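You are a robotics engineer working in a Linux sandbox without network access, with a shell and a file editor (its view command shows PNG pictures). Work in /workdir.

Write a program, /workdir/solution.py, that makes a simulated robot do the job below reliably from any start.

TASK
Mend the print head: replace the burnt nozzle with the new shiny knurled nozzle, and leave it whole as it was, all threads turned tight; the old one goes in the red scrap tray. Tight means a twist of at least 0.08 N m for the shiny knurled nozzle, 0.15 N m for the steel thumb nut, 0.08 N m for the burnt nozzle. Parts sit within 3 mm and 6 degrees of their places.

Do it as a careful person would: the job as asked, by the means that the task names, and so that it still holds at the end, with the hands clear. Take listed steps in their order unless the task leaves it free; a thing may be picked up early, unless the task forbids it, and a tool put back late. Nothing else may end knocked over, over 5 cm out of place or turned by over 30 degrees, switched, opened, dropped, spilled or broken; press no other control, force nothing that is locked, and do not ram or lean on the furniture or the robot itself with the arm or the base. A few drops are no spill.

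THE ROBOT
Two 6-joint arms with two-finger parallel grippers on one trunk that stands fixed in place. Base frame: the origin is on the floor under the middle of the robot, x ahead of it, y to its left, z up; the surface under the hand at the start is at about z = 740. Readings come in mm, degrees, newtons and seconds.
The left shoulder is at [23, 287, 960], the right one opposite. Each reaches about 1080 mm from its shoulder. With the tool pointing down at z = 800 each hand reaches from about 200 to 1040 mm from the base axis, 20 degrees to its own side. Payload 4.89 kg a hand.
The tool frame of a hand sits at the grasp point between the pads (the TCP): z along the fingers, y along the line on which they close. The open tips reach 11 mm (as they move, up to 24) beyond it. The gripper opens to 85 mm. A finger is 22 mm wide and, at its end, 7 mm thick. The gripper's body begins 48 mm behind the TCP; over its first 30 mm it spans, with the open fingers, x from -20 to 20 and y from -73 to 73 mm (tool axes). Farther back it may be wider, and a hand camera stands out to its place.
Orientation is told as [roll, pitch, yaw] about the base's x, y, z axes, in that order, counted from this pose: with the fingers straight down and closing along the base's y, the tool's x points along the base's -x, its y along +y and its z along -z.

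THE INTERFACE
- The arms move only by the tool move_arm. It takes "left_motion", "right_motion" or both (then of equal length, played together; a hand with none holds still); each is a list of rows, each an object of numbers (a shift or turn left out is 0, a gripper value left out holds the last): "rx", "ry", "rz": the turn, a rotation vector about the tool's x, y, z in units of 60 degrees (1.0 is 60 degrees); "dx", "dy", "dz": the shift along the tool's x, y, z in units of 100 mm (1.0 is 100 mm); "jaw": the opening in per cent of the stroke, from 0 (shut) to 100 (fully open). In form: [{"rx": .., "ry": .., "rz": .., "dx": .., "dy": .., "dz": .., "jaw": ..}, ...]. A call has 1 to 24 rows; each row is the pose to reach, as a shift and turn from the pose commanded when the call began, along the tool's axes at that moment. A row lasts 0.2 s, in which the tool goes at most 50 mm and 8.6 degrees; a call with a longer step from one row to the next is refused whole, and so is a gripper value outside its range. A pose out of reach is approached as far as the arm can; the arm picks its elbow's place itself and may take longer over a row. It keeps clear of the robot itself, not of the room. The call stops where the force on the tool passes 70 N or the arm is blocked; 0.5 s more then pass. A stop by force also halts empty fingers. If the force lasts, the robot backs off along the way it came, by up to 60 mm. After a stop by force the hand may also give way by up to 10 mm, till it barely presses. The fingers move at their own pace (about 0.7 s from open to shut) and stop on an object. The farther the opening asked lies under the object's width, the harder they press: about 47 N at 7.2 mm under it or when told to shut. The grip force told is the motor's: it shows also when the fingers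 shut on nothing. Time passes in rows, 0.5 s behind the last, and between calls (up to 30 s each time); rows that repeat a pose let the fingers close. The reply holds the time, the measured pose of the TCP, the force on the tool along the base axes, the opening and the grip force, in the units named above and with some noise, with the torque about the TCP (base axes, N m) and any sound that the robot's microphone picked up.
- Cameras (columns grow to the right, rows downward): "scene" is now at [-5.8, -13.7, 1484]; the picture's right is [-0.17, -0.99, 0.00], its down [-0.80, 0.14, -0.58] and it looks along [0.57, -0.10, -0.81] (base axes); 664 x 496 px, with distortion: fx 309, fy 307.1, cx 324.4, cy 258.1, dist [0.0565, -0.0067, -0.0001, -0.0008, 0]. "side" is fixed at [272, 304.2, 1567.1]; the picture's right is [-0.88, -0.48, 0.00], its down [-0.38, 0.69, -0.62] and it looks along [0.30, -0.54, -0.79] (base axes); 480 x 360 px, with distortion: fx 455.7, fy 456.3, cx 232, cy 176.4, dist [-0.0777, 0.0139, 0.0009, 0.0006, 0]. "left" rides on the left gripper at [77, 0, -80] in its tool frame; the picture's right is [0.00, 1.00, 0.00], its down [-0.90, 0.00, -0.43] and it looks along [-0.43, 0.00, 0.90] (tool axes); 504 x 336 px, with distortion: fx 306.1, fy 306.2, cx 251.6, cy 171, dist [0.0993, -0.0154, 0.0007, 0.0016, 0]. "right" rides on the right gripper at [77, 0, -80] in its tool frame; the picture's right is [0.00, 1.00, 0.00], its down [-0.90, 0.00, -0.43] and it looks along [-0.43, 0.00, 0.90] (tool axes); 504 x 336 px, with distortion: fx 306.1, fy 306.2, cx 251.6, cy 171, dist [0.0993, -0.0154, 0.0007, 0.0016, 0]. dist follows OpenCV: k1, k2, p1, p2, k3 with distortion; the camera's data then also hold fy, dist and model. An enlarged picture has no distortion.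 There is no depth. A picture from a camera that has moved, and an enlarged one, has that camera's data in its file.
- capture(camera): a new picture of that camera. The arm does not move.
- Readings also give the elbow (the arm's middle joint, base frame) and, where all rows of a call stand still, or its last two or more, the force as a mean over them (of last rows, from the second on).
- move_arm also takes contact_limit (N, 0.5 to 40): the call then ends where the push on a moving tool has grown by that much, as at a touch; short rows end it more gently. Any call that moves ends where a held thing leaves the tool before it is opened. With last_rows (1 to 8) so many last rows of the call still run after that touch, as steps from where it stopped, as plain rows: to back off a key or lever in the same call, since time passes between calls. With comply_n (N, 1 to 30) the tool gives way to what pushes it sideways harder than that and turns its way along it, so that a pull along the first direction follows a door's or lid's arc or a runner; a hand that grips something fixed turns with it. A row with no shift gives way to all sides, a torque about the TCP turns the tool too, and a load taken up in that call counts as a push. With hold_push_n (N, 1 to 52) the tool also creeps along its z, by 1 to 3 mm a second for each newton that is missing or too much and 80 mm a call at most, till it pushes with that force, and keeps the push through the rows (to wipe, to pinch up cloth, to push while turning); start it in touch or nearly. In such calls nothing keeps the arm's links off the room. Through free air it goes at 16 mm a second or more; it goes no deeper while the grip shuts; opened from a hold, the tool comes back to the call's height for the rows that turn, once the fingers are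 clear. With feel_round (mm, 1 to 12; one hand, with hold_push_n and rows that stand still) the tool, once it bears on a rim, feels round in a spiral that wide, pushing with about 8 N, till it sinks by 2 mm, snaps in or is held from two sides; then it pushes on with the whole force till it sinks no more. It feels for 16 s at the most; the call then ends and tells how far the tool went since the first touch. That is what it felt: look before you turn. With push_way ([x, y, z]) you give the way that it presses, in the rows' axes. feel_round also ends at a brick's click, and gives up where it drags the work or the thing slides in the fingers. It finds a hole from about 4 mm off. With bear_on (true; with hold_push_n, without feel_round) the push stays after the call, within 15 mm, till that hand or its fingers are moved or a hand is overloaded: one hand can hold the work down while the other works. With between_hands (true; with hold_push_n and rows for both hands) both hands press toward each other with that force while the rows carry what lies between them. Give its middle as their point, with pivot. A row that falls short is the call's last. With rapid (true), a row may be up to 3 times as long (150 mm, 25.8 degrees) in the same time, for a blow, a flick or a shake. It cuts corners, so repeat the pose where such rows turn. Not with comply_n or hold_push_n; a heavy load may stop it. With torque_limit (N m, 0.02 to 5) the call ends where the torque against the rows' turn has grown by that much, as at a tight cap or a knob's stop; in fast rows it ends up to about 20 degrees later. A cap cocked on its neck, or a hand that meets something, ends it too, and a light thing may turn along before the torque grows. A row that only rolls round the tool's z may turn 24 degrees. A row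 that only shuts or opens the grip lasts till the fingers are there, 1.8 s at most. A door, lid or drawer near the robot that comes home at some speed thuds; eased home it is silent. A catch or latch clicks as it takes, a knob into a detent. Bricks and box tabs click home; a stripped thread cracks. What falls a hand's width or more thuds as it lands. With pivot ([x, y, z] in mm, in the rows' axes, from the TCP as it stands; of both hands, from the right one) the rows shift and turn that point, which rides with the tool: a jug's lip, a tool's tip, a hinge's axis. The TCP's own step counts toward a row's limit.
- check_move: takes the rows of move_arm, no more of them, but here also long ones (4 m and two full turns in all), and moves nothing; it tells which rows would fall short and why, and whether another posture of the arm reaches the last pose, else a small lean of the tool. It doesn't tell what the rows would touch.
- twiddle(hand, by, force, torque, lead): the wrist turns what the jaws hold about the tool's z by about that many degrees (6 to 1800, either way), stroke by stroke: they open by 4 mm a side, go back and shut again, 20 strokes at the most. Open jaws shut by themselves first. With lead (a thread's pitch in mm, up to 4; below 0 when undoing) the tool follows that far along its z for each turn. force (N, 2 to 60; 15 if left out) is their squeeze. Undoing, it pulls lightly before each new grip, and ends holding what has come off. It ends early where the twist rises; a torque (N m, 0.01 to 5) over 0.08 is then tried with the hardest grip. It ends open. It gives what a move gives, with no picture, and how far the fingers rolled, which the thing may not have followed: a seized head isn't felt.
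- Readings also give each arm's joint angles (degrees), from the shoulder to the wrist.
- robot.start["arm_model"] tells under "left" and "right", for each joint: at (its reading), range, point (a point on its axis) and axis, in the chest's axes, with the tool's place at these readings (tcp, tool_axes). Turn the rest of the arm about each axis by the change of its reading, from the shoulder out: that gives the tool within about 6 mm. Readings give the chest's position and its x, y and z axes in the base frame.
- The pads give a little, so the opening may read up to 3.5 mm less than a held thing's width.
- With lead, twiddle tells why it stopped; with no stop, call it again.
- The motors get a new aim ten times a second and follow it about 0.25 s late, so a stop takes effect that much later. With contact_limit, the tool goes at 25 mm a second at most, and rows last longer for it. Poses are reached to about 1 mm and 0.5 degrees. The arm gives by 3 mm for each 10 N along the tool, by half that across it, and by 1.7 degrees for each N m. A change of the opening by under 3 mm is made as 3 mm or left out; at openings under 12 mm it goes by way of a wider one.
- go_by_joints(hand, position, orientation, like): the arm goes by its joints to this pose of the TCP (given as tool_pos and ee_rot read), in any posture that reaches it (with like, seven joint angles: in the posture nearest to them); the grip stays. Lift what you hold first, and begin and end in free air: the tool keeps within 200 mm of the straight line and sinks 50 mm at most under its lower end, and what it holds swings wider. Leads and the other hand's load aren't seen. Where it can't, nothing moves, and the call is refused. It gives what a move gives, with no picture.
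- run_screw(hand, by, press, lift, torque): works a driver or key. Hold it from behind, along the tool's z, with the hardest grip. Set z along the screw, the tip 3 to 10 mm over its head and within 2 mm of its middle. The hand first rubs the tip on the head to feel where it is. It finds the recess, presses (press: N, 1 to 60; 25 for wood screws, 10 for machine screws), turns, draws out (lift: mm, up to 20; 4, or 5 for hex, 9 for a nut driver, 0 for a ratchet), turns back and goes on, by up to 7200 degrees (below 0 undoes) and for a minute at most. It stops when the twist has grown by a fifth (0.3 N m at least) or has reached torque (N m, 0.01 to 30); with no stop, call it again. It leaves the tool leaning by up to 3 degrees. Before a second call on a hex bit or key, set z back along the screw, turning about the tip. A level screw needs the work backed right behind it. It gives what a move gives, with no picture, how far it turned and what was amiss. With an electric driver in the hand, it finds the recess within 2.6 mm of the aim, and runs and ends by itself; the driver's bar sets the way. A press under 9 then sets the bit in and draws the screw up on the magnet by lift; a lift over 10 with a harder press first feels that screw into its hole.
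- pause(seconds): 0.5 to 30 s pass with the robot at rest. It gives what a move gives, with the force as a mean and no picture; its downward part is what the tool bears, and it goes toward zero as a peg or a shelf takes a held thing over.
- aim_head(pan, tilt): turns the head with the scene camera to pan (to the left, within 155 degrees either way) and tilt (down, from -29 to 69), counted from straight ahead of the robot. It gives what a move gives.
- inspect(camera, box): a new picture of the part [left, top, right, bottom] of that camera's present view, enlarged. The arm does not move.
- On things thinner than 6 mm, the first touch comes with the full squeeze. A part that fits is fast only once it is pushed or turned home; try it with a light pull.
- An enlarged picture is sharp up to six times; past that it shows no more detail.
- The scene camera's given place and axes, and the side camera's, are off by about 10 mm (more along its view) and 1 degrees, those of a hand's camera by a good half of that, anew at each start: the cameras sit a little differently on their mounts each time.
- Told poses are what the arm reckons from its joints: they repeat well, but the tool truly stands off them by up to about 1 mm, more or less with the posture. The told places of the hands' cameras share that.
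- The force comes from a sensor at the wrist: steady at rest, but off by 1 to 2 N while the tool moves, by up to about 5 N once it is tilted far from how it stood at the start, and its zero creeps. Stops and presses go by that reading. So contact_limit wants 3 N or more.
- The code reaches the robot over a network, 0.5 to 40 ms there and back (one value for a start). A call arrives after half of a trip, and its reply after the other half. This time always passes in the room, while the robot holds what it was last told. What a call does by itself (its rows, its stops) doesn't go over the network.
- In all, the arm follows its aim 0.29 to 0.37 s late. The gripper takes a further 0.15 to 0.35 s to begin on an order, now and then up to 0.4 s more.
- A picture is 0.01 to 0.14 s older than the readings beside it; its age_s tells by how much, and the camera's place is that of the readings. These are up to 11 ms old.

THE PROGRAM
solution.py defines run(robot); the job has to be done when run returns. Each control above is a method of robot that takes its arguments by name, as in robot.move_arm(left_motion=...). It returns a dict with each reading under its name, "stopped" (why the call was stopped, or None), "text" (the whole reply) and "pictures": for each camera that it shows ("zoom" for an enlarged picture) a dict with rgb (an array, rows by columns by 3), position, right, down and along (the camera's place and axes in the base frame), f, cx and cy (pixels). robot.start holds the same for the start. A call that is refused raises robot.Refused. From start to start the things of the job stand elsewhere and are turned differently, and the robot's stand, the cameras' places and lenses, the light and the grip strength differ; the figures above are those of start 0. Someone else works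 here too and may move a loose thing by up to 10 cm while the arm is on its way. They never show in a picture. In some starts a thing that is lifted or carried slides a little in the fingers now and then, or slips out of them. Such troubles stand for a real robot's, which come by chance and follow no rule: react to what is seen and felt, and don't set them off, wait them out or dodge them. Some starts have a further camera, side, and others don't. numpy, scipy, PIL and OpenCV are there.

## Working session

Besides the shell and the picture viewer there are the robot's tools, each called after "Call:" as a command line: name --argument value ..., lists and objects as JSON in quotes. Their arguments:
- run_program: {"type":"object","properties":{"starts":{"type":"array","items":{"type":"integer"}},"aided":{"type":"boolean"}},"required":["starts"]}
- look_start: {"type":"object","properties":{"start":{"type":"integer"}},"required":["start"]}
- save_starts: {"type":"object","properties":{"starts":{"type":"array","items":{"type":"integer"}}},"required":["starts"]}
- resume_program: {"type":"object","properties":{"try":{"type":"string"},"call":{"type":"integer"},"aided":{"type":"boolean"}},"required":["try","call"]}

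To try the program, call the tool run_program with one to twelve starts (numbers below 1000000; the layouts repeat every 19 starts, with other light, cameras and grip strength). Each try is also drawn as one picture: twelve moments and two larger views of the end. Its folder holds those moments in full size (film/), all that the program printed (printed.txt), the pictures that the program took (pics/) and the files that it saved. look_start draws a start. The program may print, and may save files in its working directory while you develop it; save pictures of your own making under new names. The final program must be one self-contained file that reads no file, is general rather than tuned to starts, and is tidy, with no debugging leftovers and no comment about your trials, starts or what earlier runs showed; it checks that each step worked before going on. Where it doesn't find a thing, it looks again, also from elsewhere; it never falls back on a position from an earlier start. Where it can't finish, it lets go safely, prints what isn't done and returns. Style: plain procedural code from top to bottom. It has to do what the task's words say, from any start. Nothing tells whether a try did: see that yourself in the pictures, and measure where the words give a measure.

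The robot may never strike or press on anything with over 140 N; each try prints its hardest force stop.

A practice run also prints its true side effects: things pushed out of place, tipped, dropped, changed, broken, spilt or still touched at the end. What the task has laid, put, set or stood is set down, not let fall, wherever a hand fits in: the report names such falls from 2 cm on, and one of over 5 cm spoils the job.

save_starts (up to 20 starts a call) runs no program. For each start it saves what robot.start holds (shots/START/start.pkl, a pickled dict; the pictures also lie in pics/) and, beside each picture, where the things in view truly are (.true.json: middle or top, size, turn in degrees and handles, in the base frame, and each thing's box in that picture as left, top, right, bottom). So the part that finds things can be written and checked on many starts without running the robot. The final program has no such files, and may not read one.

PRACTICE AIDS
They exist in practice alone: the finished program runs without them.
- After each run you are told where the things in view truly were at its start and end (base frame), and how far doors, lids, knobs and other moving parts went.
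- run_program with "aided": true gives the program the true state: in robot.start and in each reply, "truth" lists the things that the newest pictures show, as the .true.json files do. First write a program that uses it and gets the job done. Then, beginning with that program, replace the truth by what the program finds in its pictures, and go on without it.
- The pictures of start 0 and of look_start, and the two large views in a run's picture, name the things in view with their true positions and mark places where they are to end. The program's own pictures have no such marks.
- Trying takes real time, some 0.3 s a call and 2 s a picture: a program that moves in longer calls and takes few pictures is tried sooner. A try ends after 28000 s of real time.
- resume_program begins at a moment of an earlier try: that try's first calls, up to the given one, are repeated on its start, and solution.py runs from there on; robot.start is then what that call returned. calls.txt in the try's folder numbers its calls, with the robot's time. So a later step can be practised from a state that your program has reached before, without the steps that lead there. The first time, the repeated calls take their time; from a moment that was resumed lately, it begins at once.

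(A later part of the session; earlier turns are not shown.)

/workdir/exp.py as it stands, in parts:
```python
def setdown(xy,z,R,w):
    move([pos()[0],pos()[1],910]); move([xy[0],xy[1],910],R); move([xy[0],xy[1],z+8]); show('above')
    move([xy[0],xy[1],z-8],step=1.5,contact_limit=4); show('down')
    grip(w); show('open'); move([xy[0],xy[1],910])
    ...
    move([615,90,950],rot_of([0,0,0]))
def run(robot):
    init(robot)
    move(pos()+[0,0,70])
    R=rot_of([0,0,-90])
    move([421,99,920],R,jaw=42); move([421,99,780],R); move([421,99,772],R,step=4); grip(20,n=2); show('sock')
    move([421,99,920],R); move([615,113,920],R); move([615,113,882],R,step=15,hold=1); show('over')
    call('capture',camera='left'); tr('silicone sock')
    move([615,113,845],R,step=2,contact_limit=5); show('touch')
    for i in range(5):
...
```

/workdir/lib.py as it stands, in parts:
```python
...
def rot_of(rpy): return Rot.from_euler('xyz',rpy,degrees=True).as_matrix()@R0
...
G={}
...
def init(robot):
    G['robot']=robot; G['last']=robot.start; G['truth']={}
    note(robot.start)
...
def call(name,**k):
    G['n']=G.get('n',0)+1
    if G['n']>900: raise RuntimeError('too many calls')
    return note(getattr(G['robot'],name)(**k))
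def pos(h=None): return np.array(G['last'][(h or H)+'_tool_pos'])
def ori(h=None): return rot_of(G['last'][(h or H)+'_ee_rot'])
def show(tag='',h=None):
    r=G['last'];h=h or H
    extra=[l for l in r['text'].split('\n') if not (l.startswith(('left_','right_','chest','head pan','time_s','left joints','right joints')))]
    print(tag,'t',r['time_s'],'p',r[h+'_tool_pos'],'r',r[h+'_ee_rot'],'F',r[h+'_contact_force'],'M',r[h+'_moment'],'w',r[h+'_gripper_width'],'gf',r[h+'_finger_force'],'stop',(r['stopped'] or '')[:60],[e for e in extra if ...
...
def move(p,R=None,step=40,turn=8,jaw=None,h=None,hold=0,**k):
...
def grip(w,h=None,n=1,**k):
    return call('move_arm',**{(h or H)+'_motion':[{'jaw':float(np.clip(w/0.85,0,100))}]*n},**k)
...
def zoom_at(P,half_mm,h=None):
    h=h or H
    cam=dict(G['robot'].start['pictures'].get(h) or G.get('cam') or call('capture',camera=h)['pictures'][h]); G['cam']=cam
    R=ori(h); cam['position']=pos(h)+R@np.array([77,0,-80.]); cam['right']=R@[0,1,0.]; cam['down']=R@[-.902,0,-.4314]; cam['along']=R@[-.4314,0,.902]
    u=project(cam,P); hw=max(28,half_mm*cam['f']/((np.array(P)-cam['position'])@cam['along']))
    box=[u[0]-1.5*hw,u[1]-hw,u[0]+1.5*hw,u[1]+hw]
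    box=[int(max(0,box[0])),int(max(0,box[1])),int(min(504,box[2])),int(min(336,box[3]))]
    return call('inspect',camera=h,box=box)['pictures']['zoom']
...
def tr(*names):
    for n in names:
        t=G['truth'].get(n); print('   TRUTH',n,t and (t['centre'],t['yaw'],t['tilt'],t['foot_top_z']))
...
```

View /workdir/m.png

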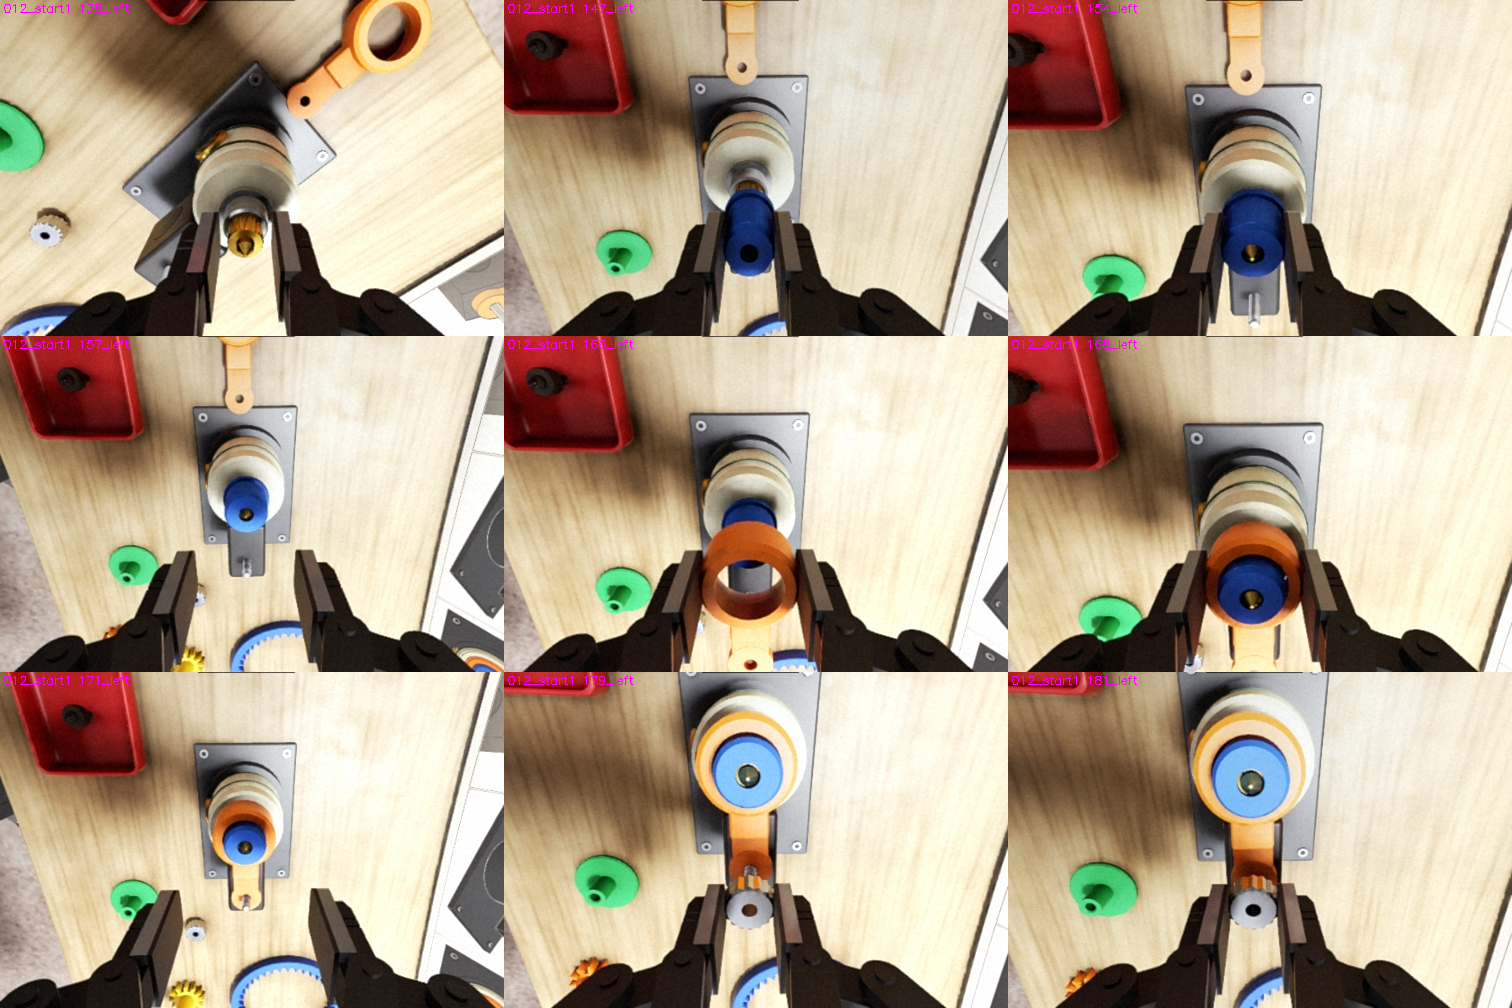

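```bash
cd /workdir; sed -n 116,132p runs/012_start1/calls.txt | tr '\n' ';'; python3 - <<'E'
s=open('exp.py').read()
i=s.index('def run(')
s=s[:i]+'''def step(**k):
    return call('move_arm',left_motion=[k,k,k])
def run(robot):
    init(robot)
    show('start')
    for i in range(9):
        r=step(dz=0.012); show('push')
        if r['left_contact_force'][2]>42: break
    call('capture',camera='left'); tr('silicone sock')
    move(pos(),hold=1)
    for i in range(22):
        r=step(dz=-0.012); show('pull')
        if 'pop' in r['text']: break
    move([615,113,920]); call('capture',camera='left'); tr('silicone sock')
    setdown([440,100],740+8+23.3,rot_of([0,0,-90]),42)
    move([615,113,910],jaw=26); move([615,113,870]);  move([615,113,853.8],step=10); grip(0,n=2); show('grip')
    for i in range(8):
        step(rz=-1.5/60); show('undo')
    for i in range(40):
        r=step(rz=3/60); show('do')
        if 'crack' in r['text']: break
    call('capture',camera='left'); tr('shiny knurled nozzle')
'''
open('exp.py','w').write(s)
E
cat lib.py exp.py > solution.py
```

```text
116 545.7 s move_arm;117 547.8 s move_arm;118 549.2 s move_arm;119 550.3 s move_arm;120 552.4 s move_arm;121 553.9 s move_arm;122 555.5 s move_arm;123 557.0 s move_arm;124 557.0 s capture;125 560.3 s move_arm;126 561.4 s move_arm;127 562.4 s move_arm;128 563.5 s move_arm;129 564.5 s move_arm;130 565.6 s move_arm;131 565.6 s capture;132 567.3 s move_arm;
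```

Call:
resume_program --try "runs/012_start1" --call 130 --aided true

```text
start 1: the program ran to its end; ended at 669 s after 83 calls; force stops 0; side effects: ph nozzle is still touched; picture: runs/013_start1/film.png
truly, at the start (base frame, mm): cooling duct middle [615.0, 90.0, 824.0], turned -90.0 degrees; shiny knurled nozzle middle [489.0, 79.0, 747.0], turned 51.0 degrees; silicone sock middle [615.0, 113.0, 831.0], turned -90.0 degrees; steel thumb nut middle [615.0, 59.0, 826.0], turned -90.0 degrees; burnt nozzle middle [615.0, 113.0, 831.0], turned -90.0 degrees; red scrap tray top [495.0, 180.0, 744.0], turned -90.0 degrees; sun gear middle [542.0, -130.0, 776.0], turned -90.0 degrees; planet gear middle [473.0, -170.0, 751.0], turned -79.0 degrees; planet gear middle [473.0, -95.0, 751.0], turned -90.0 degrees; hand crank middle [540.0, -227.0, 757.0], turned -94.0 degrees; ring gear middle [660.0, -140.0, 746.0], turned -90.0 degrees; planet gear middle [473.0, -245.0, 751.0], turned -68.0 degrees; nozzle stand middle [500.0, 5.0, 752.0], turned -90.0 degrees; scrap tray middle [495.0, 180.0, 752.0], turned -90.0 degrees; gearbox base middle [655.0, -326.0, 769.0], turned -90.0 degrees
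truly, at the end (base frame, mm): cooling duct middle [611.0, 198.0, 754.0], turned -90.0 degrees; shiny knurled nozzle middle [615.0, 113.0, 831.0], turned 59.0 degrees; silicone sock middle [441.0, 100.0, 752.0], turned -90.0 degrees; steel thumb nut middle [561.0, -30.0, 747.0], turned -179.0 degrees; burnt nozzle middle [496.0, 179.0, 761.0], turned -180.0 degrees; red scrap tray top [495.0, 180.0, 744.0], turned -90.0 degrees; scrap tray middle [495.0, 180.0, 752.0], turned -90.0 degrees; nozzle stand middle [500.0, 5.0, 752.0], turned -90.0 degrees; sun gear middle [542.0, -130.0, 776.0], turned -90.0 degrees; planet gear middle [473.0, -95.0, 751.0], turned -90.0 degrees; ring gear middle [660.0, -140.0, 746.0], turned -90.0 degrees; print head leaflet middle [898.0, 26.0, 873.0], turned -87.0 degrees; planet gear middle [473.0, -170.0, 751.0], turned -79.0 degrees; skate bearing middle [470.0, -483.0, 755.0], turned -90.0 degrees; bearing stand middle [470.0, -510.0, 748.0], turned -90.0 degrees; brass thumb nut middle [545.0, -525.0, 748.0], turned 90.0 degrees
[-0.3, 0.0, -0.1] M [0.01, -0.04, 0.13] w 14.7 gf 43.8 stop  []
do t 649.5 p [614.4, 113.2, 854.0] r [0.2, 0.1, -150.0] F [-0.8, -0.2, 0.1] M [0.01, -0.07, 0.1] w 14.7 gf 43.9 stop  []
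do t 650.8 p [614.4, 113.2, 854.0] r [0.2, 0.1, -152.8] F [-0.1, 0.1, 0.3] M [0.01, -0.01, 0.13] w 14.7 gf 44.5 stop  []
do t 652.0 p [614.5, 113.2, 854.0] r [0.2, 0.1, -155.8] F [-0.3, 0.2, 0.3] M [-0.02, -0.04, 0.16] w 14.7 gf 43.1 stop  []
do t 653.3 p [614.5, 113.2, 854.0] r [0.2, 0.0, -158.9] F [0.0, 0.1, 0.2] M [0.0, 0.0, 0.23] w 14.7 gf 43.5 stop  []
do t 654.5 p [614.5, 113.2, 854.0] r [0.1, 0.0, -161.8] F [-0.4, 0.6, 0.0] M [-0.07, -0.04, 0.23] w 14.7 gf 43.9 stop  []
do t 655.8 p [614.6, 113.2, 854.0] r [0.1, 0.0, -164.9] F [-0.3, 0.3, 0.0] M [-0.02, -0.04, 0.16] w 14.7 gf 44.3 stop  []
do t 657.1 p [614.6, 113.2, 854.0] r [0.1, 0.0, -167.9] F [-0.6, 0.3, 0.2] M [-0.03, -0.06, 0.13] w 14.7 gf 43.8 stop  []
do t 658.3 p [614.6, 113.2, 854.0] r [0.0, 0.0, -171.1] F [0.0, 0.3, 0.3] M [-0.01, -0.03, 0.11] w 14.7 gf 44.2 stop  []
do t 659.6 p [614.6, 113.2, 854.0] r [0.0, 0.0, -174.0] F [-0.3, -0.2, -0.1] M [0.03, -0.03, 0.13] w 14.7 gf 44.3 stop  []
do t 660.8 p [614.6, 113.2, 854.0] r [0.0, 0.0, -177.0] F [-0.3, 0.2, 0.2] M [-0.05, -0.04, 0.15] w 14.7 gf 43.6 stop  []
do t 662.1 p [614.7, 113.2, 854.0] r [0.0, 0.0, -179.7] F [-0.2, 0.1, 0.4] M [-0.02, -0.04, 0.18] w 14.7 gf 44.1 stop  []
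do t 663.3 p [614.7, 113.2, 854.0] r [0.0, 0.0, 177.4] F [-0.1, 0.4, -0.1] M [-0.05, -0.04, 0.18] w 14.7 gf 44.1 stop  []
do t 664.6 p [614.7, 113.2, 854.0] r [0.1, 0.1, 174.1] F [-0.8, 0.7, 0.1] M [-0.1, -0.11, 0.2] w 14.7 gf 43.9 stop  []
do t 665.9 p [614.7, 113.2, 854.0] r [0.1, 0.1, 171.2] F [-0.5, 0.0, 0.0] M [0.01, -0.08, 0.17] w 14.7 gf 43.3 stop  []
do t 667.1 p [614.9, 113.1, 854.0] r [0.0, 0.0, 168.0] F [-0.1, 0.4, -0.2] M [0.0, -0.02, 0.12] w 14.7 gf 42.9 stop  []
do t 668.0 p [614.9, 113.0, 854.0] r [-0.1, 0.0, 167.9] F [-1.5, 2.9, 0.2] M [0.05, -0.08, 0.07] w 14.7 gf 43.8 stop  ['left hand out of reach, approached as far as the arm can: row 1 (row 1: joint 6 at its end (1 is at the shoulder); short by 1.0 mm and 3.0 degrees)']
do t 669.2 p [614.9, 112.8, 854.0] r [-0.7, -0.1, 167.6] F [2.3, 9.0, 0.1] M [-0.14, -0.09, 0.02] w 14.7 gf 43.8 stop  ['left hand out of reach, approached as far as the arm can: row 3 (row 3: joint 6 at its end (1 is at the shoulder); short by 3.0 mm and 3.0 degrees)']
   TRUTH shiny knurled nozzle ([615.0, 113.0, 831.0], 59.0, 0, [814.0, 847.0])
```

```bash
cd /workdir; d=$(ls -d runs/* | tail -1); head -48 $d/printed.txt | cut -c1-170
```

```text
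start t 565.6 p [614.9, 112.6, 851.0] r [-0.1, 0.1, -89.9] F [-2.7, 1.2, 9.1] M [0.0, 0.03, -0.01] w 25.9 gf 22.7 stop  []
push t 566.8 p [614.9, 112.6, 850.9] r [-0.1, 0.1, -89.9] F [-3.3, 1.5, 11.2] M [0.0, 0.03, -0.01] w 25.9 gf 22.6 stop  []
push t 568.1 p [614.5, 112.8, 850.2] r [-0.1, 0.2, -89.9] F [-4.3, 2.1, 12.1] M [0.03, 0.03, -0.02] w 25.9 gf 22.9 stop  ['heard: snap']
push t 569.4 p [614.5, 112.9, 850.1] r [-0.1, 0.1, -89.9] F [-3.9, 1.7, 13.5] M [0.04, 0.05, -0.02] w 25.9 gf 22.5 stop  []
push t 570.6 p [614.5, 112.9, 850.1] r [-0.1, 0.2, -89.9] F [-4.5, 2.0, 16.2] M [0.06, 0.07, -0.03] w 25.9 gf 22.4 stop  []
push t 571.9 p [614.5, 112.9, 850.1] r [-0.1, 0.2, -89.8] F [-4.9, 2.0, 18.2] M [0.05, 0.07, 0.02] w 25.9 gf 22.8 stop  []
push t 573.1 p [614.6, 112.8, 849.0] r [0.0, 0.1, -89.9] F [-5.0, 2.1, 19.0] M [0.04, 0.08, -0.01] w 25.9 gf 22.6 stop  []
push t 574.4 p [614.7, 112.7, 847.7] r [0.0, 0.1, -89.9] F [-4.7, 2.0, 19.2] M [0.0, 0.08, -0.01] w 25.9 gf 23.4 stop  []
push t 575.6 p [614.6, 112.2, 846.1] r [0.0, 0.1, -89.9] F [-4.8, 2.1, 19.7] M [0.01, 0.06, 0.0] w 25.9 gf 22.7 stop  []
push t 576.9 p [614.6, 112.3, 845.5] r [-0.1, 0.1, -89.9] F [-4.9, 2.2, 21.2] M [0.03, 0.12, 0.0] w 25.9 gf 22.9 stop  []
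   TRUTH silicone sock ([615.0, 113.0, 831.0], -90.0, 0, [818.0, 843.0])
pull t 579.2 p [614.6, 112.3, 845.5] r [-0.1, 0.2, -89.9] F [-4.5, 2.1, 18.3] M [0.03, 0.05, -0.01] w 25.9 gf 22.8 stop  []
pull t 580.5 p [614.6, 112.3, 845.5] r [-0.1, 0.2, -89.9] F [-3.9, 1.5, 15.6] M [0.04, 0.02, -0.01] w 25.9 gf 22.6 stop  []
pull t 581.7 p [614.6, 112.3, 845.5] r [-0.1, 0.2, -89.9] F [-2.8, 1.4, 11.2] M [0.01, 0.0, 0.0] w 25.9 gf 22.3 stop  []
pull t 583.0 p [614.6, 112.3, 845.5] r [-0.1, 0.1, -89.9] F [-2.2, 0.9, 8.9] M [0.03, -0.02, 0.0] w 25.9 gf 22.5 stop  []
pull t 584.2 p [614.6, 112.3, 845.5] r [-0.1, 0.1, -89.9] F [-1.8, 0.6, 6.9] M [0.03, -0.05, 0.0] w 25.9 gf 22.4 stop  []
pull t 585.5 p [614.6, 112.3, 845.5] r [-0.1, 0.1, -89.8] F [-1.1, 0.6, 4.9] M [0.0, -0.06, 0.0] w 25.9 gf 22.9 stop  []
pull t 586.8 p [614.6, 112.3, 845.5] r [-0.1, 0.1, -89.8] F [-0.8, 0.4, 2.7] M [-0.01, -0.11, 0.0] w 25.9 gf 22.6 stop  []
pull t 588.9 p [614.6, 112.3, 845.5] r [-0.1, 0.1, -89.8] F [0.0, 0.0, 0.2] M [-0.01, -0.09, 0.01] w 25.9 gf 22.0 stop  []
pull t 590.2 p [614.6, 112.3, 845.5] r [-0.1, 0.1, -89.9] F [-0.5, 0.1, -2.9] M [-0.04, -0.11, -0.02] w 25.9 gf 22.5 stop  []
pull t 591.4 p [614.6, 112.3, 845.5] r [-0.1, 0.1, -89.9] F [-0.5, 0.1, -5.9] M [-0.04, -0.07, -0.02] w 25.9 gf 21.8 stop  []
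pull t 592.7 p [614.8, 112.3, 851.6] r [-0.1, 0.1, -89.9] F [-3.5, 1.0, -0.5] M [-0.04, -0.01, -0.01] w 25.9 gf 22.7 stop  ['heard: pop']
   TRUTH silicone sock ([615.0, 114.0, 903.0], -90.0, 0, [890.0, 915.0])
above t 598.7 p [440.1, 99.9, 779.4] r [0.1, -0.2, -90.3] F [-0.5, 0.4, 0.3] M [-0.04, -0.07, 0.0] w 25.9 gf 22.8 stop  []
down t 601.4 p [440.0, 99.8, 767.6] r [0.1, -0.1, -90.3] F [-0.4, 0.1, 1.2] M [-0.01, -0.07, 0.0] w 25.9 gf 22.7 stop stopped in row 11 (left hand): the force on the tool
open t 602.7 p [440.0, 99.8, 767.6] r [0.1, -0.1, -90.3] F [-0.2, 0.3, 0.3] M [-0.03, -0.04, 0.0] w 41.9 gf 0.1 stop  []
grip t 609.4 p [614.5, 113.3, 854.0] r [0.0, -0.2, -90.3] F [-3.0, 0.2, 0.9] M [0.01, 0.0, -0.02] w 14.7 gf 43.8 stop  []
undo t 610.6 p [614.5, 113.3, 854.0] r [0.0, -0.2, -89.0] F [-0.5, 0.4, 0.3] M [-0.01, -0.03, -0.11] w 14.7 gf 44.5 stop  []
undo t 611.9 p [614.4, 113.2, 854.0] r [0.0, -0.2, -87.5] F [-0.6, 0.1, 0.2] M [-0.01, -0.07, -0.11] w 14.7 gf 43.6 stop  []
undo t 613.1 p [614.4, 113.2, 854.0] r [0.1, -0.1, -86.0] F [-0.4, 0.4, 0.3] M [-0.04, -0.07, -0.08] w 14.7 gf 43.7 stop  []
undo t 614.4 p [614.4, 113.2, 854.0] r [0.1, -0.1, -84.6] F [-0.3, 0.0, 0.7] M [0.03, -0.06, -0.08] w 14.7 gf 43.9 stop  []
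undo t 615.6 p [614.4, 113.2, 854.0] r [0.2, -0.1, -83.1] F [-0.3, 0.1, 0.3] M [0.03, -0.06, -0.11] w 14.7 gf 43.7 stop  []
undo t 616.9 p [614.4, 113.2, 854.0] r [0.2, -0.1, -81.4] F [-0.1, 0.6, 0.2] M [-0.04, -0.03, -0.1] w 14.7 gf 44.0 stop  []
undo t 618.1 p [614.4, 113.2, 854.0] r [0.2, -0.1, -80.1] F [-0.3, 0.2, 0.1] M [0.0, -0.04, -0.09] w 14.7 gf 43.4 stop  []
undo t 619.4 p [614.4, 113.2, 854.0] r [0.3, 0.0, -78.7] F [0.1, 0.2, 0.3] M [-0.01, 0.01, -0.1] w 14.7 gf 43.9 stop  []
do t 620.7 p [614.4, 113.2, 854.0] r [0.3, 0.0, -81.0] F [-0.1, 0.3, 0.5] M [-0.04, -0.01, 0.12] w 14.7 gf 43.8 stop  []
do t 621.9 p [614.4, 113.2, 854.0] r [0.3, 0.0, -83.8] F [0.0, 0.0, 0.4] M [-0.01, 0.0, 0.14] w 14.7 gf 43.8 stop  []
do t 623.2 p [614.4, 113.2, 854.0] r [0.3, 0.0, -87.0] F [-0.2, 0.2, 0.7] M [-0.02, -0.02, 0.14] w 14.7 gf 44.1 stop  []
do t 624.4 p [614.4, 113.2, 854.0] r [0.3, -0.1, -90.0] F [-0.3, -0.2, 0.4] M [0.03, -0.05, 0.14] w 14.7 gf 43.7 stop  []
do t 625.7 p [614.4, 113.2, 854.0] r [0.2, -0.1, -92.7] F [-0.2, 0.0, 0.4] M [-0.01, -0.02, 0.24] w 14.7 gf 44.2 stop  []
do t 626.9 p [614.3, 113.2, 854.0] r [0.3, 0.0, -96.0] F [-0.8, 0.4, 0.4] M [-0.01, -0.12, 0.21] w 14.7 gf 43.9 stop  []
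do t 628.2 p [614.4, 113.2, 854.0] r [0.3, -0.1, -98.7] F [-0.3, 0.1, 0.4] M [-0.02, -0.05, 0.18] w 14.7 gf 44.0 stop  []
do t 629.5 p [614.4, 113.2, 854.0] r [0.2, -0.1, -101.9] F [-0.3, 0.2, 0.4] M [-0.02, -0.04, 0.13] w 14.7 gf 44.0 stop  []
do t 630.7 p [614.4, 113.2, 854.0] r [0.3, -0.1, -104.8] F [-0.3, -0.1, 0.4] M [0.05, -0.05, 0.1] w 14.7 gf 43.8 stop  []
do t 632.0 p [614.4, 113.2, 854.0] r [0.2, -0.1, -107.9] F [0.0, 0.0, 0.5] M [0.02, 0.01, 0.15] w 14.7 gf 44.6 stop  []
do t 633.2 p [614.4, 113.2, 854.0] r [0.2, -0.1, -111.0] F [-0.1, 0.2, 0.7] M [-0.02, 0.01, 0.17] w 14.7 gf 44.1 stop  []
do t 634.5 p [614.4, 113.3, 854.0] r [0.2, -0.2, -113.7] F [-0.3, 0.3, 0.4] M [-0.04, -0.05, 0.24] w 14.7 gf 44.0 stop  []
do t 635.7 p [614.4, 113.3, 854.0] r [0.2, -0.2, -116.7] F [-0.1, 0.1, 0.1] M [-0.01, 0.0, 0.24] w 14.7 gf 44.1 stop  []
```

```bash
cd /workdir; cat > exp.py <<'E'
def turn_to(p,yaw):
    y0=G['last']['left_joint angles'][6]-G['last']['left_joint angles'][0]
    if abs(yaw-y0)>120:
        move((pos()+np.array(p))/2,rot_of([0,0,(y0+yaw)/2]))
    move(p,rot_of([0,0,yaw]),hold=2)
def run(robot):
    init(robot)
    T=dict(G['truth']); out={'start':{k:v for k,v in robot.start.items()},'views':[]}
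    head=np.array(T['silicone sock']['centre']); mid=head+[0,-27,0]
    move([400,-560,1100],h='right')
    def shot(tag,z=None):
        pic=call('capture',camera='left')['pictures']['left'] if z is None else zoom_at(*z)
        out['views'].append((tag,pic,pos(),ori(),dict(G['truth'])))
    for yaw in [90,0,-90,-180]:
        turn_to([mid[0],mid[1],990],yaw); shot('high')
    for yaw in [-180,-90,0,90]:
        turn_to([mid[0],mid[1],890],yaw); shot('low')
    n=G['truth']['shiny knurled nozzle']; c=np.array(n['centre'])
    for yaw in [70,-20]:
        turn_to([c[0],c[1],890],yaw); shot('nozzle',(c,30))
    print(n)
    pickle.dump(out,open('data.pkl','wb'))
E
cat lib.py exp.py > solution.py
```

```text
(no output)
```

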